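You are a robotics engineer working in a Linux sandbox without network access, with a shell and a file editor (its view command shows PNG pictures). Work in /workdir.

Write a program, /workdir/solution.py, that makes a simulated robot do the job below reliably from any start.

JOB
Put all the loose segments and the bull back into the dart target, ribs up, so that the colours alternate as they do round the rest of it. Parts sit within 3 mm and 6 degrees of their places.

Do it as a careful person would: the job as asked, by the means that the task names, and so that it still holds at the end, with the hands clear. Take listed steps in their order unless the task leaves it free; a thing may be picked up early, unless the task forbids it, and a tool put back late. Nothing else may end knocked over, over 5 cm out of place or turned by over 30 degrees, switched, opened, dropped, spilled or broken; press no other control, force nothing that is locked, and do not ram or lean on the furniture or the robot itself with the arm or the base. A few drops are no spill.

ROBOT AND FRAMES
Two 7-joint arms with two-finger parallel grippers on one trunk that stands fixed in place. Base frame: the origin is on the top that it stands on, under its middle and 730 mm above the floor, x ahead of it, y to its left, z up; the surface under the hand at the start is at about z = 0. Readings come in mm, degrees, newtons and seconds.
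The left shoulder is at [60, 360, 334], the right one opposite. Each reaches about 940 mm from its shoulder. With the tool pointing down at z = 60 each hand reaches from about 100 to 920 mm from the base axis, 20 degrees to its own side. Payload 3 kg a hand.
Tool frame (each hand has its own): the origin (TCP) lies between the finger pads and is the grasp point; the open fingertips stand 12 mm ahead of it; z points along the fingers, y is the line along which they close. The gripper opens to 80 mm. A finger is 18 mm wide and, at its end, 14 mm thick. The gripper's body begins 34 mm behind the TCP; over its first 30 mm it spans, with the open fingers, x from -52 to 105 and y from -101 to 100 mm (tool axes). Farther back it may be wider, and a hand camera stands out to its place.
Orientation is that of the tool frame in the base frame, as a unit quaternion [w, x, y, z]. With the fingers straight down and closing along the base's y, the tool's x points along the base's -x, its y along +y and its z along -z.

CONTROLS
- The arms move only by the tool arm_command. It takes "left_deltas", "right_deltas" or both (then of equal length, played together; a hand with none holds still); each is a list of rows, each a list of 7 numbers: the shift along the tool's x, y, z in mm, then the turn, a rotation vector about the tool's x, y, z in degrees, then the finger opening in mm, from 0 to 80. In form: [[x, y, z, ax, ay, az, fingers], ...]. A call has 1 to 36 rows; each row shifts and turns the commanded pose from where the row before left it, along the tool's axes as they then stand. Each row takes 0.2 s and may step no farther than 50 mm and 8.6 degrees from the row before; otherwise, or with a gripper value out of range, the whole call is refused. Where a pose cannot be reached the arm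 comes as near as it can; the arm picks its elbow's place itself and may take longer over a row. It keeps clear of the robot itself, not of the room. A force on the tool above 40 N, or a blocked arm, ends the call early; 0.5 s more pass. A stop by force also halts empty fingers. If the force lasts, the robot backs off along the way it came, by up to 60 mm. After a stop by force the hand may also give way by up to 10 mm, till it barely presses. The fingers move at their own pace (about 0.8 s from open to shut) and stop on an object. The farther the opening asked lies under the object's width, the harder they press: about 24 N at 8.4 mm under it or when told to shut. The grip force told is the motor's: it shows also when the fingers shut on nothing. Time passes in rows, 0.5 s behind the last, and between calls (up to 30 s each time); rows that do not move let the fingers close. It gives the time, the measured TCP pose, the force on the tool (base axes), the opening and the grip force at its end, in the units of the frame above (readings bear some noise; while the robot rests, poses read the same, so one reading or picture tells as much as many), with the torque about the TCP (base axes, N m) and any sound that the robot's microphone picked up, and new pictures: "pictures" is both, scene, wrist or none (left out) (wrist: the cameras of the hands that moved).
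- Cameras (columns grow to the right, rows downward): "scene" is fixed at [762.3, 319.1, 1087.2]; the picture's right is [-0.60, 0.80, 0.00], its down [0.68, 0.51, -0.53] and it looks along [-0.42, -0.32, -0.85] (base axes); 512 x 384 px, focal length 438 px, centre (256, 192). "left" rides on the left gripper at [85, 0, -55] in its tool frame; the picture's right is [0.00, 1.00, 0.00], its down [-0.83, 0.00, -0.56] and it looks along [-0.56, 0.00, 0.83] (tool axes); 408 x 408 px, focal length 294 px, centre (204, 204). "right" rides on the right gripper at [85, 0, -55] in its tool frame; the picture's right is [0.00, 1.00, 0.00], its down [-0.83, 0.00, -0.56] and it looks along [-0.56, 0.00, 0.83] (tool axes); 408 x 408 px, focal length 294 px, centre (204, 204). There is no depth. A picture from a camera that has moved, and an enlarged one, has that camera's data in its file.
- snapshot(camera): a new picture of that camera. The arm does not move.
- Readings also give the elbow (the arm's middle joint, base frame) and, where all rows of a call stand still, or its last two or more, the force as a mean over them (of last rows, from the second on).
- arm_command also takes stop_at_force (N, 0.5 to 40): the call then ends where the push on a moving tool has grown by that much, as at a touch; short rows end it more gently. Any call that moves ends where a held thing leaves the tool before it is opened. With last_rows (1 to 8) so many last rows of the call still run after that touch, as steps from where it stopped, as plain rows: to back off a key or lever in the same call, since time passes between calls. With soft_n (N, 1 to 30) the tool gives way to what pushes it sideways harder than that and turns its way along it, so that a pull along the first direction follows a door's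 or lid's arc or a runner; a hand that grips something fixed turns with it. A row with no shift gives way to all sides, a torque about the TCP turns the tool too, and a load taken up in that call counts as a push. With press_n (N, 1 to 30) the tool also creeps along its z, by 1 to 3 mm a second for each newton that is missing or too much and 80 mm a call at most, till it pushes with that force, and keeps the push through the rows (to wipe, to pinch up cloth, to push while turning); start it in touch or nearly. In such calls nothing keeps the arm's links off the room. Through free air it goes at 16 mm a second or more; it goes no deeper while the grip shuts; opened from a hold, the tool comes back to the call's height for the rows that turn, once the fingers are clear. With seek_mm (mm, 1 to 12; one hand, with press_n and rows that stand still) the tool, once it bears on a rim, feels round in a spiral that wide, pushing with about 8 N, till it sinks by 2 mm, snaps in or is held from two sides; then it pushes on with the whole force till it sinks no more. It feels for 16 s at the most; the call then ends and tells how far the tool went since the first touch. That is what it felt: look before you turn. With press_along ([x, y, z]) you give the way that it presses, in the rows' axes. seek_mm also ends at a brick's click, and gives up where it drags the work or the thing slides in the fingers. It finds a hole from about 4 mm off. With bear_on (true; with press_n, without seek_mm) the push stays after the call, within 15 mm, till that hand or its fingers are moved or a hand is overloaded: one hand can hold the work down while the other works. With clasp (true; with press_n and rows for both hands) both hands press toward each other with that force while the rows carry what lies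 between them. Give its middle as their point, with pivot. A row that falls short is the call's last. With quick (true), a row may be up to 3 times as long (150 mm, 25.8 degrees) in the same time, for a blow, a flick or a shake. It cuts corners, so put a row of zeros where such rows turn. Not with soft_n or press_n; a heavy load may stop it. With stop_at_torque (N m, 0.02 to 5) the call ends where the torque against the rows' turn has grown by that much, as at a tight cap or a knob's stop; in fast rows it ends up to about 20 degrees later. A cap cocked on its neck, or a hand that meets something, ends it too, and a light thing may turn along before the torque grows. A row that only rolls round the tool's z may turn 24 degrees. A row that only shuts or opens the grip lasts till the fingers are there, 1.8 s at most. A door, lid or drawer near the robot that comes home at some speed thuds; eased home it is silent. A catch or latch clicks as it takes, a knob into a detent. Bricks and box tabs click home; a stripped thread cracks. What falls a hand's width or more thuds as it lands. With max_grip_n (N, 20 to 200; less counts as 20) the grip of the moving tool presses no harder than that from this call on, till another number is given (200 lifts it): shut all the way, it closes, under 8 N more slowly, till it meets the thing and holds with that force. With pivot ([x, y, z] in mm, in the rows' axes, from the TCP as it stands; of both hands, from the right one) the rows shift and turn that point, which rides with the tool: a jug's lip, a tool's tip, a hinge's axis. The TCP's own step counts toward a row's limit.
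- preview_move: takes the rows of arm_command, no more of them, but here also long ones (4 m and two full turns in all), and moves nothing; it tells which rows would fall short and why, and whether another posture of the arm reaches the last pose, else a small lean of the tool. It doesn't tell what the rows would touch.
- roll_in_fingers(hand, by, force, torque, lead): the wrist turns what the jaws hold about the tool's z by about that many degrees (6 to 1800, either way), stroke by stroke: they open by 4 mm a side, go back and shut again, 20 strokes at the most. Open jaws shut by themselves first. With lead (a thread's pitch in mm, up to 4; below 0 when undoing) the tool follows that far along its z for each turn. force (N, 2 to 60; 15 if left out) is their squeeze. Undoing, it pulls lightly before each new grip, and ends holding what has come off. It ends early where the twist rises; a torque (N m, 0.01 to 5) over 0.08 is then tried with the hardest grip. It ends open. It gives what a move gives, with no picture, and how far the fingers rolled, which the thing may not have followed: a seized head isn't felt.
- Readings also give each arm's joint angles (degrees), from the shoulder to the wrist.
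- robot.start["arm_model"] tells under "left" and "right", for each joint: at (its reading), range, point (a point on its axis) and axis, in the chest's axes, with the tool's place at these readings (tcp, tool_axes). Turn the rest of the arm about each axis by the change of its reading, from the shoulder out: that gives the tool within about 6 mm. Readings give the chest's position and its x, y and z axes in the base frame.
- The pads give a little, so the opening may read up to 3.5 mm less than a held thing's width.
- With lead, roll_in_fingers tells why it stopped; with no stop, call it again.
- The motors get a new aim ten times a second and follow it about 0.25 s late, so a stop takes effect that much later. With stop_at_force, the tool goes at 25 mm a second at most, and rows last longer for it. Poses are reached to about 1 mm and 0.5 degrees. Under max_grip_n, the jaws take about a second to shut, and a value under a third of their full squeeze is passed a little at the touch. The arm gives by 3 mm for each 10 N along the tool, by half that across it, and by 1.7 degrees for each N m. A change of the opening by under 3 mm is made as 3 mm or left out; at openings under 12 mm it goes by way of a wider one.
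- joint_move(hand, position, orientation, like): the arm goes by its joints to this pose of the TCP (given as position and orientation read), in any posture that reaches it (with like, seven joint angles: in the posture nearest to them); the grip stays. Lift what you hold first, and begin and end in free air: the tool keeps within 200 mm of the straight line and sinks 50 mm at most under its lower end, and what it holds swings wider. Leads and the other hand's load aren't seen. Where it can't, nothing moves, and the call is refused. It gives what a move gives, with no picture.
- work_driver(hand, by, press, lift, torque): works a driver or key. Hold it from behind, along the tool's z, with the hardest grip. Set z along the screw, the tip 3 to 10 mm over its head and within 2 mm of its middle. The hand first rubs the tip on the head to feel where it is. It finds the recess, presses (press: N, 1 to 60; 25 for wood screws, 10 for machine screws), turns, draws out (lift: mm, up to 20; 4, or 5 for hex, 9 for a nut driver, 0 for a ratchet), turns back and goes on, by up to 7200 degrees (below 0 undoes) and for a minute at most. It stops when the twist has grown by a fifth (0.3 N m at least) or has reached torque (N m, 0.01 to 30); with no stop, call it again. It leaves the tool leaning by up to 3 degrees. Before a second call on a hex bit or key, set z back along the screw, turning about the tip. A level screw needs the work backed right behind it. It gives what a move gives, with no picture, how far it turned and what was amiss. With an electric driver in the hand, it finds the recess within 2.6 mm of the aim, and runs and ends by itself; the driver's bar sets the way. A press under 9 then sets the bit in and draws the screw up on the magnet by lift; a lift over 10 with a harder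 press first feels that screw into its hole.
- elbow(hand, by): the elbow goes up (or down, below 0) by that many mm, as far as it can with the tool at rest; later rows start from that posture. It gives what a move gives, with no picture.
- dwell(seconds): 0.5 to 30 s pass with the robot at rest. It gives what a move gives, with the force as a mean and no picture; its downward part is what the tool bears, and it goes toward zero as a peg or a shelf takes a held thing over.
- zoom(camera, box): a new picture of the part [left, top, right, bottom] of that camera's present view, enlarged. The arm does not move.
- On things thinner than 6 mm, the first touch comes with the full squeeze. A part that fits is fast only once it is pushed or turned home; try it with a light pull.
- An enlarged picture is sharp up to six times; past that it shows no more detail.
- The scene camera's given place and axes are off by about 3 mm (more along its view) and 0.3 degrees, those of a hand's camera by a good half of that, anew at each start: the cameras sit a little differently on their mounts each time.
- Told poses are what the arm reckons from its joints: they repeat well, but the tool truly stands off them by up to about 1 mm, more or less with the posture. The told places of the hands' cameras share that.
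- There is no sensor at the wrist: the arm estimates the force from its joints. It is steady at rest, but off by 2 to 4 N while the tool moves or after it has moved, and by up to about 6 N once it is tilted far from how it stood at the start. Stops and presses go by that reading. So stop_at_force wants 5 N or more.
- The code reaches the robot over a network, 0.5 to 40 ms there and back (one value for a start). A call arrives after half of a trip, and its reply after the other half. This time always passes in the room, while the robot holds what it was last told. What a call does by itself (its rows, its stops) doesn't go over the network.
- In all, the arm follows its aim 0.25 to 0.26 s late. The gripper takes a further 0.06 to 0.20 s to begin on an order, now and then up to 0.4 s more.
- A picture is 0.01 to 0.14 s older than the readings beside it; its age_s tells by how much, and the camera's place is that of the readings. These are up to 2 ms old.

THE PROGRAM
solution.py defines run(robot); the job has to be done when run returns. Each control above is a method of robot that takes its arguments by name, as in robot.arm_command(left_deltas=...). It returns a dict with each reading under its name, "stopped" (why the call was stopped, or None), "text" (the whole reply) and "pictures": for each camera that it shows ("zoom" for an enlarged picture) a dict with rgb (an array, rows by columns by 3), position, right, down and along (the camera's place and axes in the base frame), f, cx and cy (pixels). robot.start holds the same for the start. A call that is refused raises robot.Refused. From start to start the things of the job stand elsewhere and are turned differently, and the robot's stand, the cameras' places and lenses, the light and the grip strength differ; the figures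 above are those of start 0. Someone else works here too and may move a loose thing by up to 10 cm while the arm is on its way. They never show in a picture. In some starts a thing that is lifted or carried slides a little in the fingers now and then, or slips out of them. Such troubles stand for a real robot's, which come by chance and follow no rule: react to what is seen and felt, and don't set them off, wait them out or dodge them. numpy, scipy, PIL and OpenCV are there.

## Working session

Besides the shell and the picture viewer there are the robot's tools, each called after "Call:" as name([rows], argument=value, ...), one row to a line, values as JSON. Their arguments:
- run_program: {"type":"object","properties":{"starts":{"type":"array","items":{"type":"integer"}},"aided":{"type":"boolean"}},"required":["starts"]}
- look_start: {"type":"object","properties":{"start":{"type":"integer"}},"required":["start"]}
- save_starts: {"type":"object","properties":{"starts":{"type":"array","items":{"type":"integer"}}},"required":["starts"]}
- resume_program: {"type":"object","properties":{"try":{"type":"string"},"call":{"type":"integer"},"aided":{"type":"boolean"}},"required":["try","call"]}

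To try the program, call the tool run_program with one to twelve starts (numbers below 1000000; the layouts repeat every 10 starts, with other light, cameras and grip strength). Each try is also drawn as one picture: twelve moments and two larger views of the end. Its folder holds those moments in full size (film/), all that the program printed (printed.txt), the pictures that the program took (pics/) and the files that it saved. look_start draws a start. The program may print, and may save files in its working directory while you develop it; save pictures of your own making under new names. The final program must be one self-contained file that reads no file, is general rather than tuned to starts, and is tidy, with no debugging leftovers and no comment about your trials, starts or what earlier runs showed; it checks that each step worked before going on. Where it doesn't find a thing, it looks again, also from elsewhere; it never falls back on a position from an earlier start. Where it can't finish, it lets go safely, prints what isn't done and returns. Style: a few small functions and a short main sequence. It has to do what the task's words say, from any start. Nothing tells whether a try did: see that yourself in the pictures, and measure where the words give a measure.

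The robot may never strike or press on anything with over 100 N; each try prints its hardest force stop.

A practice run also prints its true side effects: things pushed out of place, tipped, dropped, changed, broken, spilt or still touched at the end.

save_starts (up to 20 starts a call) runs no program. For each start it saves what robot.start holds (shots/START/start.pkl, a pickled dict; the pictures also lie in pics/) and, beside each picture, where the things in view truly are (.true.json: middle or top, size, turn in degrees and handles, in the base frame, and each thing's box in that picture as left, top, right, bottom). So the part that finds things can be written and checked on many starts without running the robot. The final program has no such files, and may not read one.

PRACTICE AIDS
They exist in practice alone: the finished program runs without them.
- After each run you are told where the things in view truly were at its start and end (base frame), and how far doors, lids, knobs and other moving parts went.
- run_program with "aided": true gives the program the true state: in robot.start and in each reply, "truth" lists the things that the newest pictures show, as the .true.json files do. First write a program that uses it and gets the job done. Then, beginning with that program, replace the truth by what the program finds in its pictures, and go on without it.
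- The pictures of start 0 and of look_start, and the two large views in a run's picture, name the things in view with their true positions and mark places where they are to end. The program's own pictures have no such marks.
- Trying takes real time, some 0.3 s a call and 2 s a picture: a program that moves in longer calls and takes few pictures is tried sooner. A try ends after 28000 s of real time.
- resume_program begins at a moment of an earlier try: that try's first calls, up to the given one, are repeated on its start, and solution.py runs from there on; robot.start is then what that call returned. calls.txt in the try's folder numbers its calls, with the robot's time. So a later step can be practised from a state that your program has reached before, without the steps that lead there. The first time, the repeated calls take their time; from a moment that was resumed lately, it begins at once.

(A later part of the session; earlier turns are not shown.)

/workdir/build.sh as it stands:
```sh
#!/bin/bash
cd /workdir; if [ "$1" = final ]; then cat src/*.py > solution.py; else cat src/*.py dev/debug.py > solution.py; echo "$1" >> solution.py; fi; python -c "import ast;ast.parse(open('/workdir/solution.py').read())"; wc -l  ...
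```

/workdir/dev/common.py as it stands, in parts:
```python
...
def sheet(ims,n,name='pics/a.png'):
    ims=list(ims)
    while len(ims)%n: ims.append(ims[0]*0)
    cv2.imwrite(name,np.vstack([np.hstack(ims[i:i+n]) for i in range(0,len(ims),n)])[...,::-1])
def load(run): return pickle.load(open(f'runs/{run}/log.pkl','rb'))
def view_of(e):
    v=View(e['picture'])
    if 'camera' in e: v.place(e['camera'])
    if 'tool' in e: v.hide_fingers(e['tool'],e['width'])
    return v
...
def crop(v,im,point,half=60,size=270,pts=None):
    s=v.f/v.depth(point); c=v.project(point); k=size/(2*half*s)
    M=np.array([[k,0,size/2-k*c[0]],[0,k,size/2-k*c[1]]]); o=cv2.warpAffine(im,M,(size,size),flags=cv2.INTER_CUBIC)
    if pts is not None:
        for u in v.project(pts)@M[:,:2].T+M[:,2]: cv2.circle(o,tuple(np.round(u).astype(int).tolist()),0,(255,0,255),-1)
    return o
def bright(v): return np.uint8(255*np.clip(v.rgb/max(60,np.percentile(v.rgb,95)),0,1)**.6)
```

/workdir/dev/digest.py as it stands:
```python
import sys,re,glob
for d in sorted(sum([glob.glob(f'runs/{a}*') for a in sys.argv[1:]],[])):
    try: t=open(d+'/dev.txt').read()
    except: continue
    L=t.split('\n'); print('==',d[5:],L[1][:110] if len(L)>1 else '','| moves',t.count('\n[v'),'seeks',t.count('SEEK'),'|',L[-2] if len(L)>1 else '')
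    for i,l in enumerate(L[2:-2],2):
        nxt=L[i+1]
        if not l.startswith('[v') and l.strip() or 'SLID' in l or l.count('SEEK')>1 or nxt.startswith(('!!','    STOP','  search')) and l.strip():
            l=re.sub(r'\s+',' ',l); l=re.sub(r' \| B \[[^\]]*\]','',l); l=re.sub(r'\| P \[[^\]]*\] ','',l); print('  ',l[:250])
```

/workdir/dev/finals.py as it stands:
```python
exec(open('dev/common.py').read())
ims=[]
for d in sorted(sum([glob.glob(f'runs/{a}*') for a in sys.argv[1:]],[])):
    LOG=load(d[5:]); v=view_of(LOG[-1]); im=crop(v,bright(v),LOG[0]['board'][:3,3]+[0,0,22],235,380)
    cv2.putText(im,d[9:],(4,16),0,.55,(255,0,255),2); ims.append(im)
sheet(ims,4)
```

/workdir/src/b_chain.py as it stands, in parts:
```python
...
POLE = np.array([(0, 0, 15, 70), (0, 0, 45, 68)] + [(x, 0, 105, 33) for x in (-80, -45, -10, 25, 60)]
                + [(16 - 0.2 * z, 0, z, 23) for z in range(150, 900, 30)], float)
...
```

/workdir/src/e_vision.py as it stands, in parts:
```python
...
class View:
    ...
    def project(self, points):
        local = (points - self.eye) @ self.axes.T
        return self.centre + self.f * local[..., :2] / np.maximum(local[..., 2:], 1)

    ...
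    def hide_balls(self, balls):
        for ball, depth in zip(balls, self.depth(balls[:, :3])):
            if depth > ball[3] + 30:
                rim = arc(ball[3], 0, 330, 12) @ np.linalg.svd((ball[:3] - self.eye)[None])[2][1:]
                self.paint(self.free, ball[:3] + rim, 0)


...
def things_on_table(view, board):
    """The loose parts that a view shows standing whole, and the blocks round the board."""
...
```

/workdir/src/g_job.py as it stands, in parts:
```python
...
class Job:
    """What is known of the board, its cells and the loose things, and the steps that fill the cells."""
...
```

Call:
run_program(starts=[45,55])

```text
start 45: the program ran to its end; ended at 1197 s after 689 calls; force stops 0; side effects: none; picture: runs/028_start45/film.png
truly, at the start (base frame, mm): narrow segment middle [267.0, 609.0, 13.0], turned -85.0 degrees; short ring segment middle [462.0, -187.0, 13.0], turned 22.0 degrees; wide segment middle [162.0, 512.0, 13.0], turned 148.0 degrees; long ring segment middle [185.0, 388.0, 13.0], turned -5.0 degrees; narrow segment middle [340.0, -216.0, 13.0], turned -110.0 degrees; short ring segment middle [120.0, 10.0, 13.0], turned -67.0 degrees; wide segment middle [480.0, -79.0, 13.0], turned -26.0 degrees; long ring segment middle [210.0, -166.0, 13.0], turned 1.0 degrees; narrow segment middle [466.0, 478.0, 13.0], turned 178.0 degrees; short ring segment middle [282.0, 475.0, 13.0], turned -83.0 degrees; wide segment middle [180.0, -297.0, 13.0], turned -83.0 degrees; long ring segment middle [297.0, -92.0, 13.0], turned 18.0 degrees; narrow segment middle [107.0, 627.0, 13.0], turned -55.0 degrees; short ring segment middle [256.0, 404.0, 13.0], turned 105.0 degrees; wide segment middle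 [-22.0, -215.0, 13.0], turned -58.0 degrees; long ring segment middle [413.0, 541.0, 13.0], turned 98.0 degrees
truly, at the end (base frame, mm): narrow segment middle [293.0, 189.0, 21.0], turned 63.0 degrees; short ring segment middle [248.0, 212.0, 21.0], turned 64.0 degrees; wide segment middle [201.0, 136.0, 21.0], turned 99.0 degrees; long ring segment middle [183.0, 245.0, 21.0], turned 63.0 degrees; narrow segment middle [293.0, 131.0, 21.0], turned 117.0 degrees; short ring segment middle [248.0, 108.0, 21.0], turned 118.0 degrees; wide segment middle [202.0, 184.0, 21.0], turned 81.0 degrees; long ring segment middle [165.0, 189.0, 21.0], turned 81.0 degrees; narrow segment middle [287.0, 150.0, 21.0], turned 99.0 degrees; short ring segment middle [237.0, 142.0, 21.0], turned 100.0 degrees; wide segment middle [216.0, 229.0, 21.0], turned 63.0 degrees; long ring segment middle [166.0, 131.0, 21.0], turned 99.0 degrees; narrow segment middle [286.0, 170.0, 21.0], turned 81.0 degrees; short ring segment middle [237.0, 178.0, 21.0], turned 81.0 degrees; wide segment middle [216.0, 92.0, 21.0], turned 117.0 degrees; long ring segment middle [183.0, 75.0, 21.0], turned 116.0 degrees

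start 55: the program ran to its end; ended at 1326 s after 742 calls; force stops 0; side effects: none; picture: runs/028_start55/film.png
truly, at the start (base frame, mm): narrow segment middle [267.0, 609.0, 13.0], turned -85.0 degrees; short ring segment middle [463.0, -186.0, 13.0], turned 22.0 degrees; wide segment middle [161.0, 512.0, 13.0], turned 148.0 degrees; long ring segment middle [185.0, 388.0, 13.0], turned -5.0 degrees; narrow segment middle [340.0, -215.0, 13.0], turned -110.0 degrees; short ring segment middle [120.0, 10.0, 13.0], turned -67.0 degrees; wide segment middle [480.0, -79.0, 13.0], turned -26.0 degrees; long ring segment middle [211.0, -165.0, 13.0], turned 1.0 degrees; narrow segment middle [466.0, 479.0, 13.0], turned 178.0 degrees; short ring segment middle [282.0, 475.0, 13.0], turned -83.0 degrees; wide segment middle [180.0, -297.0, 13.0], turned -83.0 degrees; long ring segment middle [297.0, -92.0, 13.0], turned 18.0 degrees; narrow segment middle [106.0, 627.0, 13.0], turned -55.0 degrees; short ring segment middle [256.0, 404.0, 13.0], turned 105.0 degrees; wide segment middle [-22.0, -215.0, 13.0], turned -58.0 degrees; long ring segment middle [413.0, 541.0, 13.0], turned 98.0 degrees
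truly, at the end (base frame, mm): narrow segment middle [293.0, 189.0, 21.0], turned 63.0 degrees; short ring segment middle [248.0, 212.0, 21.0], turned 63.0 degrees; wide segment middle [201.0, 137.0, 21.0], turned 99.0 degrees; long ring segment middle [183.0, 245.0, 21.0], turned 63.0 degrees; narrow segment middle [292.0, 130.0, 21.0], turned 117.0 degrees; short ring segment middle [248.0, 108.0, 21.0], turned 118.0 degrees; wide segment middle [201.0, 184.0, 21.0], turned 81.0 degrees; long ring segment middle [165.0, 190.0, 21.0], turned 81.0 degrees; narrow segment middle [286.0, 150.0, 21.0], turned 99.0 degrees; short ring segment middle [237.0, 142.0, 21.0], turned 98.0 degrees; wide segment middle [215.0, 228.0, 21.0], turned 63.0 degrees; long ring segment middle [165.0, 130.0, 21.0], turned 100.0 degrees; narrow segment middle [286.0, 171.0, 21.0], turned 81.0 degrees; short ring segment middle [237.0, 177.0, 21.0], turned 81.0 degrees; wide segment middle [215.0, 91.0, 21.0], turned 117.0 degrees; long ring segment middle [184.0, 75.0, 21.0], turned 117.0 degrees
green short ring segment at 461, -182: the fingers don't hold the part
```

```bash
cd /workdir; python dev/digest.py 028; python dev/finals.py 028; grep -n "RELAY" runs/028*/dev.txt | cut -c1-260
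```

```text
== 028_start45 survey 10 views 18 parts 4 blocks [] | moves 27 seeks 2 | wall 583 cpu 199 robot 1198
== 028_start55 survey 10 views 18 parts 4 blocks [] | moves 28 seeks 6 | wall 623 cpu 196 robot 1326
   [v16 t157 c87] black narrow segment at 352, -218 l y90 l-21>-21 w24/36 c2.2 -> [281.3 125.2] refit [-0.9 -2.3 -0.6] .85 .17 .65 .19 T-0.3 w23.2 | P SLID [ 0.1 0.3 -3.5 0.2 -0.1 -0.3] 0.72 T13.8 SEEK [-0.7 -0.3 -0.6] T6.1
   [v36 t456 c262] green short ring segment at 464, -184 r y270 l0>0 w8/20 c0.0 -> [246.8 212. ] refit [-0.6 1.2 -0.3] .90 .26 .54 .23 T-0.1 w7.4 0.69 T4.2 SEEK [ 0.3 -0.2 4.4] 0.69 T3.8 SEEK [0.5 2.2 3.2] T6.4
   [v42 t567 c318] green short ring segment at 463, -186 r y90 l0>0 w8/20 c0.0 -> [235.9 141.8] refit [-2. -3.3 -0.4] .83 .20 .46 .16 T0.5
   !! green short ring segment at 461, -182: the fingers don't hold the part
    search green short ring segment at 461, -182 c 333 v 43
    locate 5 views 0.92
    inspect [ 395. -119.6 22. ] True v 49 [ 392.8 -117.4 13. ] x,z [-5. -8.7 0. ] [ 0. 0. 10.]
runs/028_start45/dev.txt:10:[v28 t320 c186] red long ring segment at 210, -163 l y270 l2>2 w15/28 c5.0 -> [ 340.4 -216.4] RELAY refit [-1.8 -0.1  1. ] .85 .08 .39 .06 T-0.1 w14.4 T2.6 refit [-2.4  0.3 -0.1] .77 .09 .45 .07
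runs/028_start45/dev.txt:14:[v39 t494 c285] green short ring segment at 283, 475 l y180 l38>38 w35/48 c7.7 -> [ 462.6 -186.1] RELAY refit [-0.   0.2 -0.3] .82 .23 .32 .14 T0.2 w34.0 T3.4 refit [0.5 0.2 0.3] .92 .21 .45 .19
runs/028_start45/dev.txt:16:[v44 t576 c334] red short ring segment at 257, 403 l y360 l46>46 w20/32 c9.5 -> [ 463.9 -185.2] RELAY refit [ 0.6 -0.5 -4.4] .89 .19 .44 .22 T-0.4 w19.4 T2.9 refit [-1.   0.  -0.1] .66 .24 .42 .21
runs/028_start45/dev.txt:19:[v52 t707 c407] yellow wide segment at 161, 512 l y0 l54>54 w8/20 c10.2 -> [ 463.9 -185.2] RELAY refit [ 0.4  0.2 -0.4] .88 .38 .36 .36 T-0.4 w7.4 T2.6 refit [ 0.2  1.  -0.3] .94 .38 .33 .17
runs/028_start45/dev.txt:21:[v57 t794 c457] yellow wide segment at 181, -297 l y0 l-34>-34 w50/62 c7.6 -> [ 463.2 -184.3] RELAY refit [-1.7 -0.1  0.6] .86 .53 .37 .50 T-0.1 w49.6 T3.5 refit [-0.1 -0.7 -0.7] .89 .45 .38 .46
runs/028_start45/dev.txt:23:[v62 t874 c504] black wide segment at -21, -215 r y270 l42>42 w53/66 c70.0 -> [ 462.3 -184.6] RELAY refit [0.5 0.3 0.3] .97 .20 .29 .33 T-0.3 w52.2 T2.7 refit [ 0.3 -0.1 -0.6] .96 .31 .31 .36
runs/028_start45/dev.txt:25:[v67 t958 c552] yellow narrow segment at 279, 610 l y180 l22>22 w20/32 c6.9 -> [ 462.4 -184.3] RELAY refit [-0.4 -0.3  0. ] .91 .03 .27 .03 T0.1 w19.0 T3.1 refit [-0.5  0.3  0.1] .74 .09 .23 .08
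runs/028_start45/dev.txt:27:[v72 t1040 c599] green long ring segment at 185, 389 r y270 l-30>-30 w8/20 c13.2 -> [ 457.  -173.4] RELAY refit [ 0.4 -0.2  0.9] .82 .15 .44 .14 T0.3 w7.2 T2.9 refit [ 0.  -0.9 -0. ] .78 .14 .47 .20
runs/028_start45/dev.txt:29:[v77 t1106 c640] red short ring segment at 119, 10 r y180 l46>46 w20/33 c10.5 -> [ 457.  -173.4] RELAY refit [ 1.5 -0.4  0.5] .88 .23 .49 .13 T-0.8 w19.2 T2.1 refit [-0.3  0.5  0.1] .65 .19 .39 .20
runs/028_start55/dev.txt:10:[v28 t325 c189] red long ring segment at 211, -164 l y270 l2>2 w15/28 c5.0 -> [ 339.6 -215.7] RELAY refit [-0.6  1.   0.2] .89 .12 .43 .10 T-0.1 w14.8 T3.0 refit [-4.   0.4 -0.2] .83 .12 .40 .09
runs/028_start55/dev.txt:14:[v40 t525 c296] green short ring segment at 281, 474 l y180 l38>38 w35/48 c7.7 -> [ 463. -186.] RELAY refit [ 0.9  0.9 -0.1] .85 .20 .31 .23 T0.3 w34.0 T3.2 refit [-0.3 -0.2 -0.2] .90 .17 .39 .19
runs/028_start55/dev.txt:22:[v52 t659 c373] red short ring segment at 255, 402 l y0 l50>50 w20/33 c9.0 -> [ 392.8 -117.6] RELAY refit [-0.2 -1.5 -3.4] .73 .24 .41 .23 T-0.0 w19.3 T3.1 refit [-0.1  0.2  0.2] .77 .32 .48 .34
runs/028_start55/dev.txt:25:[v60 t820 c449] yellow wide segment at 160, 511 l y0 l58>58 w8/20 c9.5 -> [ 393.8 -117.5] RELAY refit [-1.2  0.4 -0. ] .86 .42 .37 .43 T0.6 w7.4 T3.6 refit [-0.5 -0.2 -0.1] .92 .39 .36 .49
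runs/028_start55/dev.txt:27:[v65 t905 c499] yellow wide segment at 181, -296 l y360 l-34>-34 w50/62 c7.1 -> [ 393.8 -117.5] RELAY refit [-2.3 -0.6  0.6] .84 .51 .39 .45 T-0.2 w49.5 T2.6 refit [ 1.2  0.2 -0.3] .88 .45 .39 .46
runs/028_start55/dev.txt:29:[v70 t981 c545] black wide segment at -21, -214 l y192 l53>54 w9/60 c23.6 -> [ 394.6 -117.3] RELAY refit [-1.3  0.5  0. ] .97 .37 .37 .42 T-0.8 w7.6 T1.7 refit [1.7 0.1 8.6] .92 .38 .40 .37
runs/028_start55/dev.txt:31:[v75 t1073 c597] yellow narrow segment at 278, 609 l y180 l22>22 w20/32 c6.5 -> [ 395.3 -117.1] RELAY refit [0.9 0.7 0.4] .93 .05 .26 .05 T-0.5 w19.3 T2.6 refit [ 0.6  0.2 -0.3] .87 .12 .34 .10
runs/028_start55/dev.txt:33:[v80 t1152 c643] green long ring segment at 184, 388 l y94 l54>54 w9/21 c16.7 -> [ 395.3 -117.1] RELAY refit [1.7 0.  0.5] .89 .19 .41 .19 T0.4 w7.4 T10.1 refit [-0.7 -0.4  4.5] .80 .15 .38 .16
runs/028_start55/dev.txt:35:[v85 t1235 c693] red short ring segment at 118, 9 r y183 l47>46 w20/32 c11.1 -> [ 387.3 -111.3] RELAY refit [2.6 0.9 1.8] .75 .16 .43 .23 T0.1 w19.3 T3.0 refit [-1.   0.4  0. ] .88 .25 .45 .32
```

View /workdir/runs/028_start55/film.png

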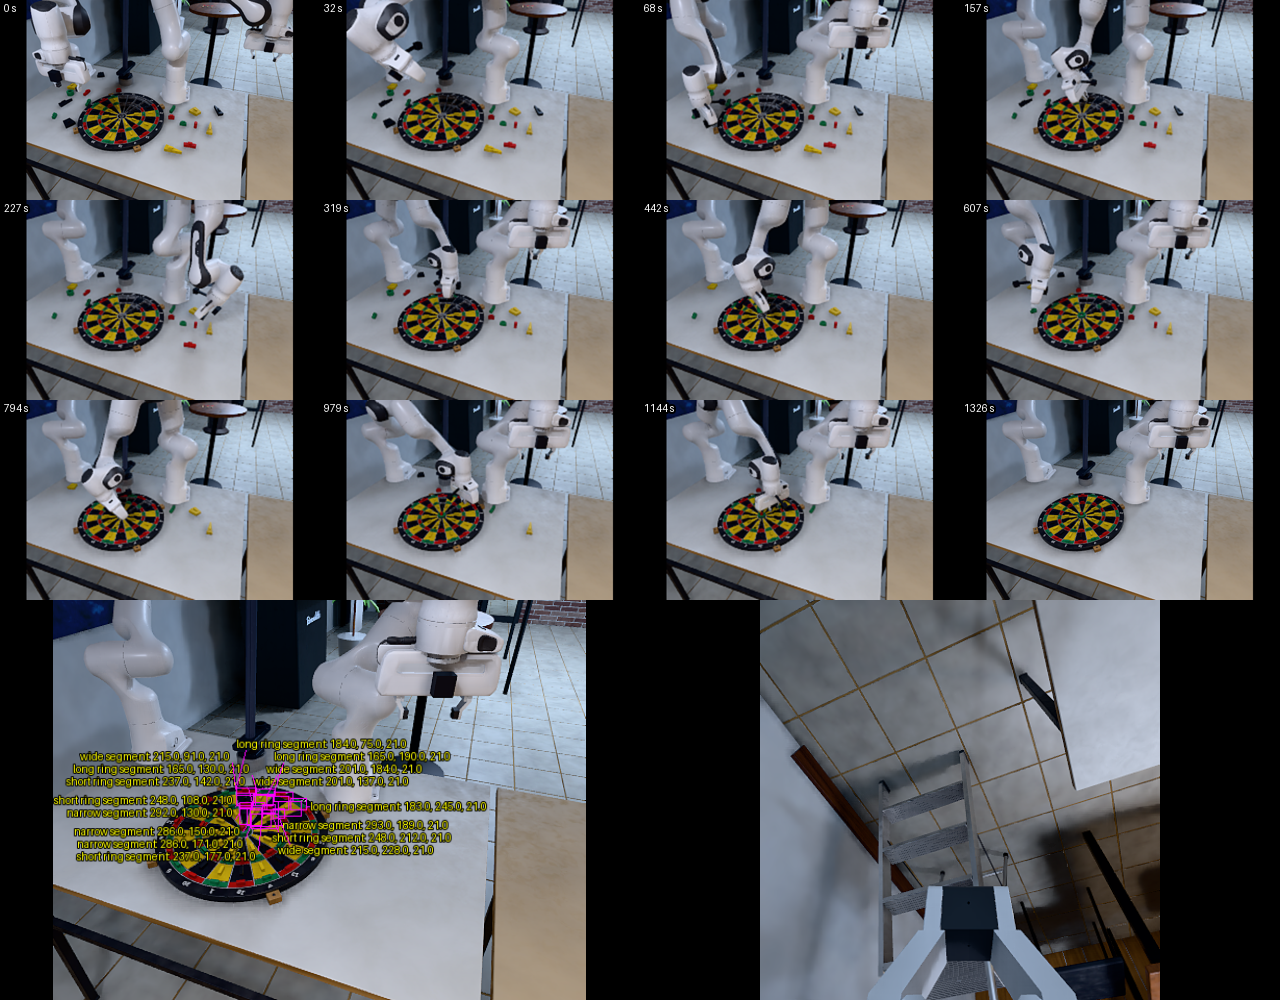

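View /workdir/pics/a.png

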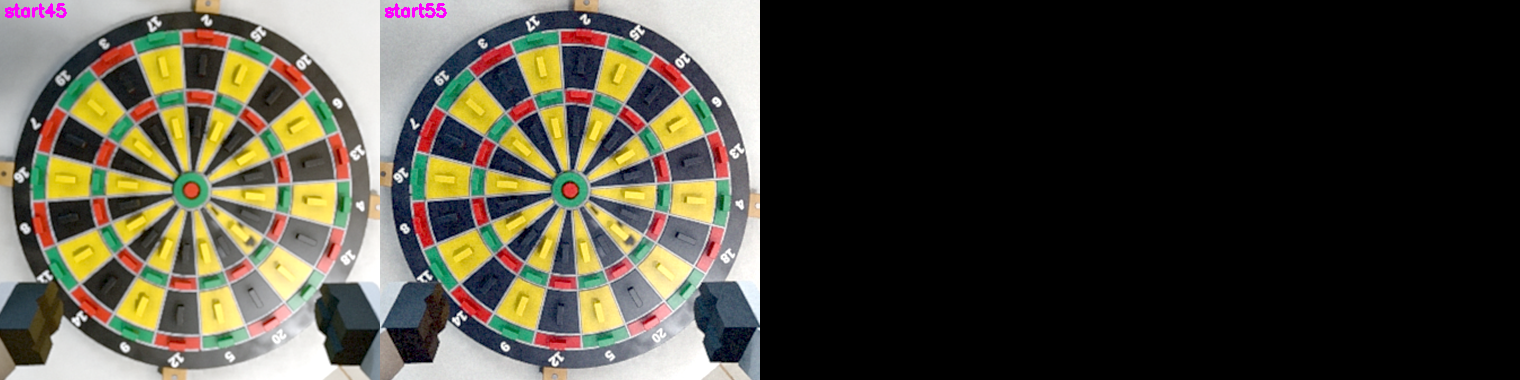

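```bash
cd /workdir; cat dev/common.py | head -40; python - <<'E'
exec(open('dev/common.py').read())
ims=[]
for d in ('028_start45','028_start55'):
    LOG=load(d)
    for k in (1,-1):
        v=view_of(LOG[k]); im=crop(v,bright(v),LOG[0]['board'][:3,3]+[0,0,22],235,380); ims.append(im)
sheet(ims,4)
E
```

```text
import pickle,json,glob,time,sys,os
exec(''.join(open(f).read() for f in sorted(glob.glob('src/*.py'))))
np.set_printoptions(precision=2,suppress=True,linewidth=200)
def truth(L):
    out={}
    for s in (L%10,L%10+10):
        for f in glob.glob(f'shots/{s}/pics/*.true.json'):
            for t in json.load(open(f))['things']: out[tuple(np.round(np.array(t['centre'][:2])/8))]=t
    return list(out.values())
def draw(view,items,scale=1):
    im=cv2.resize(np.clip(view.rgb*(150/max(60,np.percentile(view.rgb,85))),0,255).astype(np.uint8),None,fx=scale,fy=scale,interpolation=cv2.INTER_CUBIC)
    for pts,col in items:
        for u in view.project(pts[view.lookup(view.free,pts)>0]): cv2.circle(im,tuple(np.round((u+.5)*scale-.5).astype(int).tolist()),0 if scale<2 else 1,col,-1)
    return im
def sheet(ims,n,name='pics/a.png'):
    ims=list(ims)
    while len(ims)%n: ims.append(ims[0]*0)
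    cv2.imwrite(name,np.vstack([np.hstack(ims[i:i+n]) for i in range(0,len(ims),n)])[...,::-1])
def load(run): return pickle.load(open(f'runs/{run}/log.pkl','rb'))
def view_of(e):
    v=View(e['picture'])
    if 'camera' in e: v.place(e['camera'])
    if 'tool' in e: v.hide_fingers(e['tool'],e['width'])
    return v
SH={s.name:s for s in (NARROW,SHORT,WIDE,LONG,RING,PLUG,BLOCK)}
def job_of(L):
    class R: start=pickle.load(open(f'shots/{L}/start.pkl','rb'))
    S=pickle.load(open('dev/scenes.pkl','rb'))[L]; j=Job(R); j.board=S['board']
    A=sum(sectors(j.board),[]); j.cells=[c for c in A if any(n==c.shape.name and apart(p,c.pose)<2 for n,_,p in S['cells'])]; j.fixed=[c for c in A if c not in j.cells]; T=truth(L)
    j.things=[Thing(SH[n],c,p,1) for n,c,p in S['things']]
    j.things=[t for t in j.things if t.shape.round or min(norm(t.middle[:2]-g['centre'][:2]) for g in T)<15]
    for a in j.arms: a.q=PARKED
    return j
def case(I):
    views=[view_of(e) for e in I['entries']]
    known=[Thing(SH[n],c,p) for k in ('fixed','filled','things') for n,c,p in I['known'][k]]
    return views,known,SH[I['shape']]
def crop(v,im,point,half=60,size=270,pts=None):
    s=v.f/v.depth(point); c=v.project(point); k=size/(2*half*s)
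    M=np.array([[k,0,size/2-k*c[0]],[0,k,size/2-k*c[1]]]); o=cv2.warpAffine(im,M,(size,size),flags=cv2.INTER_CUBIC)
```

View /workdir/pics/a.png

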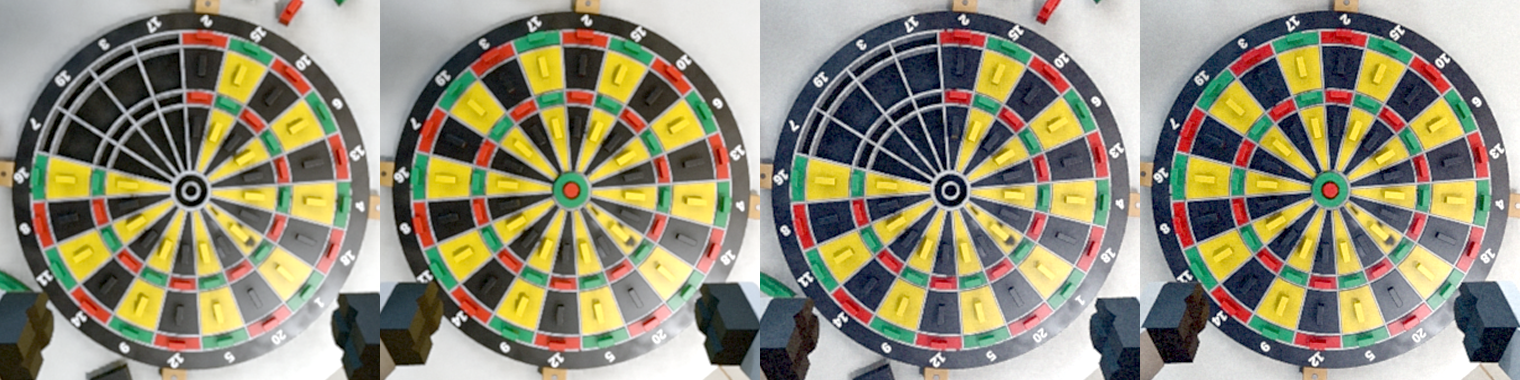

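```bash
cd /workdir; cp -r src dev/src_v4; ./build.sh "DROPS = {i: (0.4, 1) for i in range(2, 40, 4)}; CAP=1800"
```

```text
1489 solution.py
```

Call:
run_program(starts=[31,33,36,39], aided=true)

```text
start 31: the program ran to its end; ended at 1947 s after 1131 calls; force stops 0; side effects: none; picture: runs/029_start31/film.png
truly, at the start (base frame, mm): narrow segment middle [339.0, 291.0, 13.0], turned -95.0 degrees; short ring segment middle [496.0, -574.0, 13.0], turned -92.0 degrees; wide segment middle [22.0, 111.0, 13.0], turned -169.0 degrees; long ring segment middle [288.0, 127.0, 13.0], turned -20.0 degrees; narrow segment middle [278.0, -505.0, 13.0], turned 83.0 degrees; short ring segment middle [257.0, -449.0, 13.0], turned 178.0 degrees; wide segment middle [433.0, -430.0, 13.0], turned -103.0 degrees; long ring segment middle [94.0, -483.0, 13.0], turned -32.0 degrees; narrow segment middle [375.0, 144.0, 13.0], turned -85.0 degrees; short ring segment middle [202.0, 250.0, 13.0], turned -101.0 degrees; wide segment middle [318.0, -578.0, 13.0], turned -70.0 degrees; long ring segment middle [329.0, -434.0, 13.0], turned -54.0 degrees; narrow segment middle [57.0, 197.0, 13.0], turned -69.0 degrees; short ring segment middle [172.0, 184.0, 13.0], turned 46.0 degrees; wide segment middle [113.0, -563.0, 13.0], turned 76.0 degrees; long ring segment middle [465.0, 200.0, 13.0], turned -38.0 degrees
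truly, at the end (base frame, mm): narrow segment middle [292.0, -111.0, 21.0], turned 63.0 degrees; short ring segment middle [237.0, -158.0, 21.0], turned 99.0 degrees; wide segment middle [201.0, -163.0, 21.0], turned 99.0 degrees; long ring segment middle [183.0, -56.0, 21.0], turned 63.0 degrees; narrow segment middle [292.0, -170.0, 21.0], turned 117.0 degrees; short ring segment middle [249.0, -192.0, 21.0], turned 117.0 degrees; wide segment middle [201.0, -116.0, 21.0], turned 81.0 degrees; long ring segment middle [182.0, -225.0, 21.0], turned 117.0 degrees; narrow segment middle [285.0, -150.0, 21.0], turned 99.0 degrees; short ring segment middle [248.0, -88.0, 21.0], turned 64.0 degrees; wide segment middle [215.0, -71.0, 21.0], turned 63.0 degrees; long ring segment middle [166.0, -169.0, 21.0], turned 99.0 degrees; narrow segment middle [286.0, -129.0, 21.0], turned 81.0 degrees; short ring segment middle [237.0, -122.0, 21.0], turned 81.0 degrees; wide segment middle [216.0, -208.0, 21.0], turned 117.0 degrees; long ring segment middle [164.0, -110.0, 21.0], turned 81.0 degrees
yellow wide segment at 318, -579: the part slipped out
black narrow segment at 376, 144: the part slipped out
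green long ring segment at 330, -433: the part slipped out
green short ring segment at 497, -575: the part slipped out
red short ring segment at 171, 184: the part slipped out
yellow wide segment at 372, 132: the part slipped out
yellow wide segment at 226, -141: the part doesn't get down to the table

start 33: the program ran to its end; ended at 1837 s after 1065 calls; force stops 0; side effects: none; picture: runs/029_start33/film.png
truly, at the start (base frame, mm): narrow segment middle [192.0, 190.0, 13.0], turned -82.0 degrees; short ring segment middle [452.0, -508.0, 13.0], turned -172.0 degrees; wide segment middle [74.0, 155.0, 13.0], turned -177.0 degrees; long ring segment middle [290.0, 141.0, 13.0], turned -4.0 degrees; narrow segment middle [296.0, -516.0, 13.0], turned -165.0 degrees; short ring segment middle [202.0, -412.0, 13.0], turned -90.0 degrees; wide segment middle [400.0, -446.0, 13.0], turned -78.0 degrees; long ring segment middle [204.0, -514.0, 13.0], turned -9.0 degrees; narrow segment middle [398.0, 132.0, 13.0], turned -81.0 degrees; short ring segment middle [284.0, 220.0, 13.0], turned -109.0 degrees; wide segment middle [284.0, -624.0, 13.0], turned 38.0 degrees; long ring segment middle [274.0, -394.0, 13.0], turned 46.0 degrees; narrow segment middle [261.0, 316.0, 13.0], turned -55.0 degrees; short ring segment middle [168.0, 91.0, 13.0], turned 113.0 degrees; wide segment middle [194.0, -628.0, 13.0], turned 58.0 degrees; long ring segment middle [348.0, 209.0, 13.0], turned 14.0 degrees
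truly, at the end (base frame, mm): narrow segment middle [292.0, -110.0, 21.0], turned 63.0 degrees; short ring segment middle [248.0, -88.0, 21.0], turned 62.0 degrees; wide segment middle [201.0, -164.0, 21.0], turned 100.0 degrees; long ring segment middle [163.0, -170.0, 21.0], turned 99.0 degrees; narrow segment middle [287.0, -130.0, 21.0], turned 81.0 degrees; short ring segment middle [248.0, -192.0, 21.0], turned 116.0 degrees; wide segment middle [201.0, -116.0, 21.0], turned 81.0 degrees; long ring segment middle [183.0, -225.0, 21.0], turned 117.0 degrees; narrow segment middle [287.0, -150.0, 21.0], turned 99.0 degrees; short ring segment middle [237.0, -158.0, 21.0], turned 99.0 degrees; wide segment middle [216.0, -72.0, 21.0], turned 63.0 degrees; long ring segment middle [184.0, -55.0, 21.0], turned 63.0 degrees; narrow segment middle [292.0, -169.0, 21.0], turned 117.0 degrees; short ring segment middle [237.0, -122.0, 21.0], turned 81.0 degrees; wide segment middle [216.0, -208.0, 21.0], turned 117.0 degrees; long ring segment middle [165.0, -111.0, 21.0], turned 82.0 degrees
yellow wide segment at 283, -624: the part slipped out
yellow wide segment at 401, -446: the fingers don't hold the part
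black narrow segment at 271, 323: the part slipped out
green long ring segment at 291, 142: the part slipped out
green long ring segment at 269, -40: what the fingers hold doesn't come loose
green short ring segment at 452, -509: the part slipped out
red bull plug at 411, 87: the part slipped out
red long ring segment at 400, 130: the part slipped out

start 36: the program ran to its end; ended at 2163 s after 1321 calls; force stops 0; side effects: none; picture: runs/029_start36/film.png
truly, at the start (base frame, mm): narrow segment middle [414.0, 298.0, 13.0], turned -109.0 degrees; short ring segment middle [490.0, -569.0, 13.0], turned -12.0 degrees; wide segment middle [168.0, 164.0, 13.0], turned 23.0 degrees; long ring segment middle [332.0, 94.0, 13.0], turned -8.0 degrees; narrow segment middle [334.0, -545.0, 13.0], turned -45.0 degrees; wide segment middle [485.0, -480.0, 13.0], turned -67.0 degrees; long ring segment middle [230.0, -544.0, 13.0], turned 5.0 degrees; narrow segment middle [510.0, 93.0, 13.0], turned -93.0 degrees; short ring segment middle [260.0, 99.0, 13.0], turned 150.0 degrees; wide segment middle [333.0, -632.0, 13.0], turned -76.0 degrees; long ring segment middle [279.0, -464.0, 13.0], turned 3.0 degrees; narrow segment middle [204.0, 298.0, 13.0], turned -105.0 degrees; short ring segment middle [121.0, 71.0, 13.0], turned 17.0 degrees; wide segment middle [121.0, -524.0, 13.0], turned 52.0 degrees; long ring segment middle [477.0, 198.0, 13.0], turned -36.0 degrees; bull ring middle [641.0, -468.0, 13.0], turned 34.0 degrees
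truly, at the end (base frame, mm): narrow segment middle [342.0, -161.0, 21.0], turned 63.0 degrees; short ring segment middle [298.0, -138.0, 21.0], turned 63.0 degrees; wide segment middle [251.0, -214.0, 21.0], turned 99.0 degrees; long ring segment middle [233.0, -105.0, 21.0], turned 64.0 degrees; narrow segment middle [336.0, -180.0, 21.0], turned 81.0 degrees; short ring segment middle [177.0, -340.0, 13.0], turned 75.0 degrees; wide segment middle [251.0, -166.0, 21.0], turned 81.0 degrees; long ring segment middle [233.0, -275.0, 21.0], turned 117.0 degrees; narrow segment middle [336.0, -200.0, 21.0], turned 99.0 degrees; short ring segment middle [287.0, -208.0, 21.0], turned 97.0 degrees; wide segment middle [266.0, -122.0, 21.0], turned 63.0 degrees; long ring segment middle [215.0, -220.0, 21.0], turned 99.0 degrees; narrow segment middle [343.0, -219.0, 21.0], turned 117.0 degrees; short ring segment middle [287.0, -172.0, 21.0], turned 81.0 degrees; wide segment middle [266.0, -259.0, 21.0], turned 117.0 degrees; long ring segment middle [214.0, -161.0, 21.0], turned 81.0 degrees
yellow wide segment at 334, -632: the part slipped out
yellow narrow segment at 425, 294: the part slipped out
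red long ring segment at 477, 199: the part slipped out
red long ring segment at 445, 101: the part slipped out
red long ring segment at 242, -278: the part slipped out
green short ring segment at 259, 99: the part slipped out
black wide segment at 445, 102: the part slipped out
the red short ring segment wasn't found
the red short ring segment wasn't found
the red short ring segment wasn't found
not done: red short ring segment at 296, -242

start 39: the program ran to its end; ended at 1892 s after 1105 calls; force stops 0; side effects: none; picture: runs/029_start39/film.png
truly, at the start (base frame, mm): narrow segment middle [236.0, 143.0, 13.0], turned -77.0 degrees; short ring segment middle [634.0, -577.0, 13.0], turned -17.0 degrees; wide segment middle [145.0, 17.0, 13.0], turned 44.0 degrees; long ring segment middle [389.0, 93.0, 13.0], turned 20.0 degrees; narrow segment middle [379.0, -533.0, 13.0], turned 86.0 degrees; short ring segment middle [245.0, -474.0, 13.0], turned -78.0 degrees; wide segment middle [519.0, -445.0, 13.0], turned -166.0 degrees; long ring segment middle [206.0, -575.0, 13.0], turned 46.0 degrees; narrow segment middle [540.0, 45.0, 13.0], turned -33.0 degrees; short ring segment middle [332.0, 181.0, 13.0], turned -87.0 degrees; wide segment middle [287.0, -622.0, 13.0], turned -74.0 degrees; long ring segment middle [365.0, -458.0, 13.0], turned 19.0 degrees; narrow segment middle [231.0, 297.0, 13.0], turned 51.0 degrees; short ring segment middle [283.0, 52.0, 13.0], turned 87.0 degrees; wide segment middle [53.0, -600.0, 13.0], turned 130.0 degrees; long ring segment middle [454.0, 185.0, 13.0], turned -20.0 degrees
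truly, at the end (base frame, mm): narrow segment middle [343.0, -161.0, 21.0], turned 63.0 degrees; short ring segment middle [298.0, -139.0, 21.0], turned 63.0 degrees; wide segment middle [251.0, -214.0, 21.0], turned 99.0 degrees; long ring segment middle [233.0, -105.0, 21.0], turned 63.0 degrees; narrow segment middle [336.0, -180.0, 21.0], turned 81.0 degrees; short ring segment middle [287.0, -172.0, 21.0], turned 80.0 degrees; wide segment middle [251.0, -166.0, 21.0], turned 81.0 degrees; long ring segment middle [234.0, -275.0, 21.0], turned 117.0 degrees; narrow segment middle [336.0, -200.0, 21.0], turned 99.0 degrees; short ring segment middle [287.0, -208.0, 21.0], turned 99.0 degrees; wide segment middle [265.0, -122.0, 21.0], turned 63.0 degrees; long ring segment middle [215.0, -219.0, 21.0], turned 98.0 degrees; narrow segment middle [342.0, -220.0, 21.0], turned 117.0 degrees; short ring segment middle [298.0, -242.0, 21.0], turned 116.0 degrees; wide segment middle [266.0, -258.0, 21.0], turned 117.0 degrees; long ring segment middle [215.0, -161.0, 21.0], turned 81.0 degrees
yellow wide segment at 288, -620: the fingers don't hold the part
yellow wide segment at 363, -591: the part slipped out
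black narrow segment at 367, -532: the part slipped out
red long ring segment at 454, 185: the part slipped out
red long ring segment at 392, 89: the part slipped out
red long ring segment at 239, -272: the part slipped out
green short ring segment at 282, 237: the part slipped out
red bull plug at 556, 191: the part slipped out
```

```bash
cd /workdir; head -3 runs/029_start36/dev.txt | cut -c1-300; grep -n "red short" runs/029_start36/dev.txt | cut -c1-220; tail -32 runs/029_start36/dev.txt | cut -c1-200; grep -n "short" runs/026_start46/dev.txt | cut -c1-200
```

```text
board [ 398.5 -190.     0.     0.     0.     8.9] 18
survey 26 views 19 parts 4 blocks ['black narrow segment at 376, -421 0.35']

102:[v191 t1639 c972] red short ring segment at 120, 71 r y90 l26>26 w8/20 c4.7 -> [ 284.9 -171.8]  refit [0.6 0.  5.1] .77 .27 .48 .23 T0.9 w7.0 | P [ 0.  -0.2  0.7 -0.1 -0.   0.6] | P [ 0.2  0.7  0.5  0.2 -0.  -0.6] | 
118:  search red short ring segment at 296, -242 c 1144 v 217
121:!! the red short ring segment wasn't found
123:  search red short ring segment at 296, -242 c 1204 v 233
126:!! the red short ring segment wasn't found
128:  search red short ring segment at 296, -242 c 1263 v 249
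131:!! the red short ring segment wasn't found
133:!! not done: red short ring segment at 296, -242
[v197 t1710 c1022] black wide segment at 120, -524 r y0 l54>54 w8/21 c10.3 -> [444.7 100.7] RELAY refit [ 0.1 -0.2  1.5] .97 .17 .27 .35 T0.0 w7.2 T3.2 refit [-0.6  0.5 -0.1] .96 .38 .28 .33
[v199 t1752 c1043] black wide segment at 445, 101 l y180 l0>0 w8/20 c0.1 -> [ 263.3 -258.5]  refit [-0.5  0.1  0.2] .95 .38 .28 .33 T0.7 w7.0 | P [ 0.3  0.1  0.1  0.2 -0.4 -0.2]
  INJECTED DROP at [ 331.1 -194.3   83.7] c 1058

!! black wide segment at 445, 102: the part slipped out

  search black wide segment at 345, -210 c 1063 v 201
   locate 5 views 0.63
   inspect [ 328.3 -200.3   22. ] True v 207 [ 334.  -199.9   46.3] x,z [-7.8 -6.2  0.1] [ 0.1  0.  10. ]
[v207 t1810 c1084] black wide segment at 333, -200 l y270 l-2>-2 w52/64 c3.4 -> [444.7 100.7] RELAY T-0.1 T-0.4 w51.6 T2.4
  search black wide segment at 445, 101 c 1102 v 207
   locate 5 views 0.85
   inspect [445.2 101.3  22. ] True v 213 [444.2 100.5  13. ] x,z [5.  8.6 0. ] [ 0.  0. 10.]
[v213 t1883 c1117] black wide segment at 444, 101 l y180 l0>0 w8/20 c0.1 -> [ 263.3 -258.5]  refit [ 0.1 -0.  -0. ] .88 .34 .29 .40 T0.6 w7.0 | P [-0.2  0.   0.4  0.1 -0.2  0. ] | P [-0.1  0.1 -0.8  0
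  search red short ring segment at 296, -242 c 1144 v 217
   locate 5 views -1.35
   inspect [ 296.3 -241.8   22. ] False v 223  x,z [-8.9 -4.5  0. ] [ 0.  0. 10.]
!! the red short ring segment wasn't found

  search red short ring segment at 296, -242 c 1204 v 233
   locate 5 views -1.34
   inspect [ 296.3 -241.8   22. ] False v 239  x,z [-8.9 -4.5  0. ] [ 0.  0. 10.]
!! the red short ring segment wasn't found

  search red short ring segment at 296, -242 c 1263 v 249
   locate 5 views -1.33
   inspect [ 296.3 -241.8   22. ] False v 255  x,z [-8.9 -4.5  0. ] [ 0.  0. 10.]
!! the red short ring segment wasn't found

!! not done: red short ring segment at 296, -242

wall 1005 cpu 309 robot 2163
19:[v49 t598 c389] green short ring segment at 489, -568 r y90 l13>13 w8/20 c2.1 -> [ 295.  -137.7]  refit [-0.5 -0.8 -0.5] .87 .25 .49 .19 T-0.3 w7.4 | P [-0.2 -0.4 -2.1 -0.1  0.1  0.1] | P [ 0.1  0.
20:[v52 t629 c412] green short ring segment at 259, 98 l y270 l13>13 w8/20 c2.0 -> [ 283.8 -207.9]  refit [-0.5  0.3 -1.4] .90 .31 .47 .17 T-0.7 w7.4 | P [-0.   1.4 -0.5 -0.2  0.1  0.1] | P [-0.1 -0.3
21:[v55 t663 c437] red short ring segment at 120, 72 r y270 l-21>-21 w8/20 c4.8 -> [ 283.9 -171.9]  refit [-1.1 -0.6 -1.2] .67 .25 .47 .32 T-0.6 w7.4 | P [-0.   2.8  0.2  2.4 -0.1  0.9] | P [ 0.1  0.1
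25:[v65 t834 c529] red short ring segment at 173, -341 l y177 l-30>-30 w20/41 c26.5 -> [499.2  87.3] RELAY
26:!! red short ring segment at 173, -341: joint_move was refused: it found no way there; nothing moved
28:  search red short ring segment at 173, -341 c 534 v 65
31:[v69 t872 c548] red short ring segment at 176, -341 l y165 l-30>-30 w20/27 c39.2 -> [499.2  87.3] RELAY
32:!! red short ring segment at 176, -341: joint_move was refused: it found no way there; nothing moved
34:  search red short ring segment at 176, -341 c 556 v 69
37:[v73 t917 c569] red short ring segment at 175, -341 l y172 l-30>-30 w20/41 c42.4 -> [499.2  87.3] RELAY refit [-0.4 -0.5 -0.3] .79 .29 .54 .32 T-0.3 w19.2 T0.8
38:[v74 t969 c591] red short ring segment at 499, 87 l y90 l0>0 w8/20 c0.0 -> [ 294.9 -242.2]  refit [ 2.2  0.1 -6.6] .86 .28 .57 .23 T0.4 w7.4 | P [-0.  -1.6 -0.9  0.1  0.2 -0.4] | P [-0.3  0.6  0.5 
```

```bash
cd /workdir; python - <<'E'
exec(open('dev/common.py').read())
P=np.array([177,-340,13.])
for d,name in (('029_start36','pics/a.png'),('026_start46','pics/b.png')):
    LOG=load(d); ims=[]
    class R: start=pickle.load(open('shots/6/start.pkl','rb'))
    j=Job(R); balls=np.vstack([j.arms[0].foot,j.arms[1].foot,POLE])
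    n=LOG[0]['n']
    for k in list(range(1,n))+(list(range(217,233)) if '36' in d else []):
        v=view_of(LOG[k]); u=v.project(P)
        if not(0<u[0]<408 and 0<u[1]<408): continue
        v.hide_balls(balls)
        im=bright(v).copy(); im[v.free==0]=(im[v.free==0]*.6+np.array([0,0,100])).astype(np.uint8)
        im=crop(v,im,P,70,220)
        T=[t for t in things_on_table(v,LOG[0]['board']) if norm(t.middle-P)<30]
        cv2.putText(im,f"{k} {v.eye.round()} ",(2,12),0,.35,(255,0,255),1); cv2.putText(im,' '.join(f"{t.shape.name[:5]} {t.score:.2f}" for t in T),(2,212),0,.5,(255,0,255),1)
        ims.append(im)
    sheet(ims,6,name)
E
```

```text
(no output)
```

View /workdir/pics/a.png

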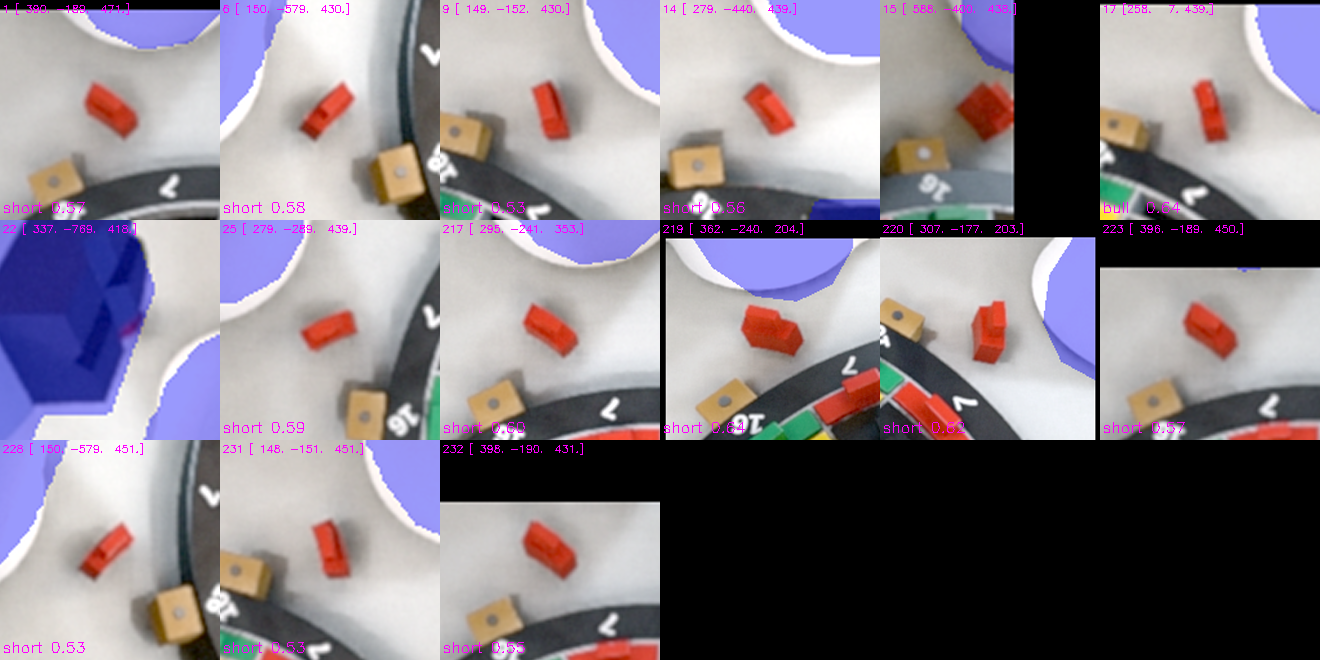

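View /workdir/pics/b.png

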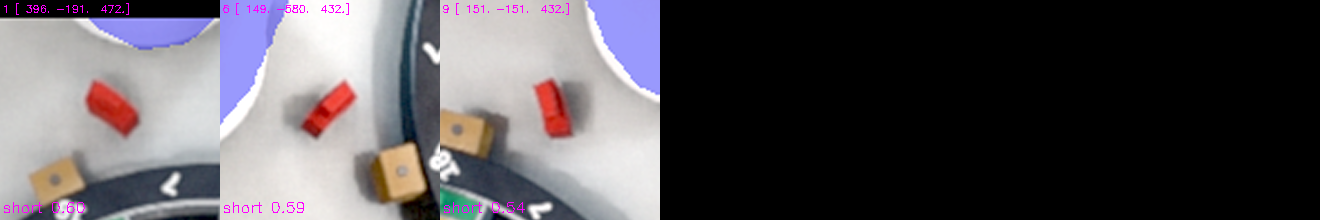

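```bash
cd /workdir; cat > dev/sightings.py <<'E'
exec(open('dev/common.py').read())
out={}
for d in sorted(sum([glob.glob(f'runs/{a}*') for a in sys.argv[1:]],[])):
    try: LOG=load(d[5:])
    except Exception: continue
    if 'n' not in LOG[0]: continue
    L=int(d.split('start')[1])%10
    class R: start=pickle.load(open(f'shots/{L}/start.pkl','rb'))
    j=Job(R); balls=np.vstack([j.arms[0].foot,j.arms[1].foot,POLE]); S=[]
    for k in range(1,LOG[0]['n']):
        v=view_of(LOG[k]); v.hide_balls(balls)
        S+= [(k,t.shape.name,t.colour,t.pose,t.middle,t.score,v.eye) for t in things_on_table(v,LOG[0]['board'])]
    out[d[5:]]=S
pickle.dump(out,open(f'dev/sightings_{sys.argv[1]}.pkl','wb'))
E
(time python dev/sightings.py 026 025) 2>&1 | tail -4 & (time python dev/sightings.py 027 028 029 024) 2>&1 | tail -4; wait; ls runs | cut -c1-3 | uniq -c | tail -12
```

```text
real	1m44.948s
user	1m41.283s
sys	0m1.107s

real	1m49.967s
user	1m47.090s
sys	0m0.724s
      2 018
      7 019
      2 020
      1 021
      2 022
      1 023
      1 024
      2 025
     10 026
      3 027
      2 028
      4 029
```

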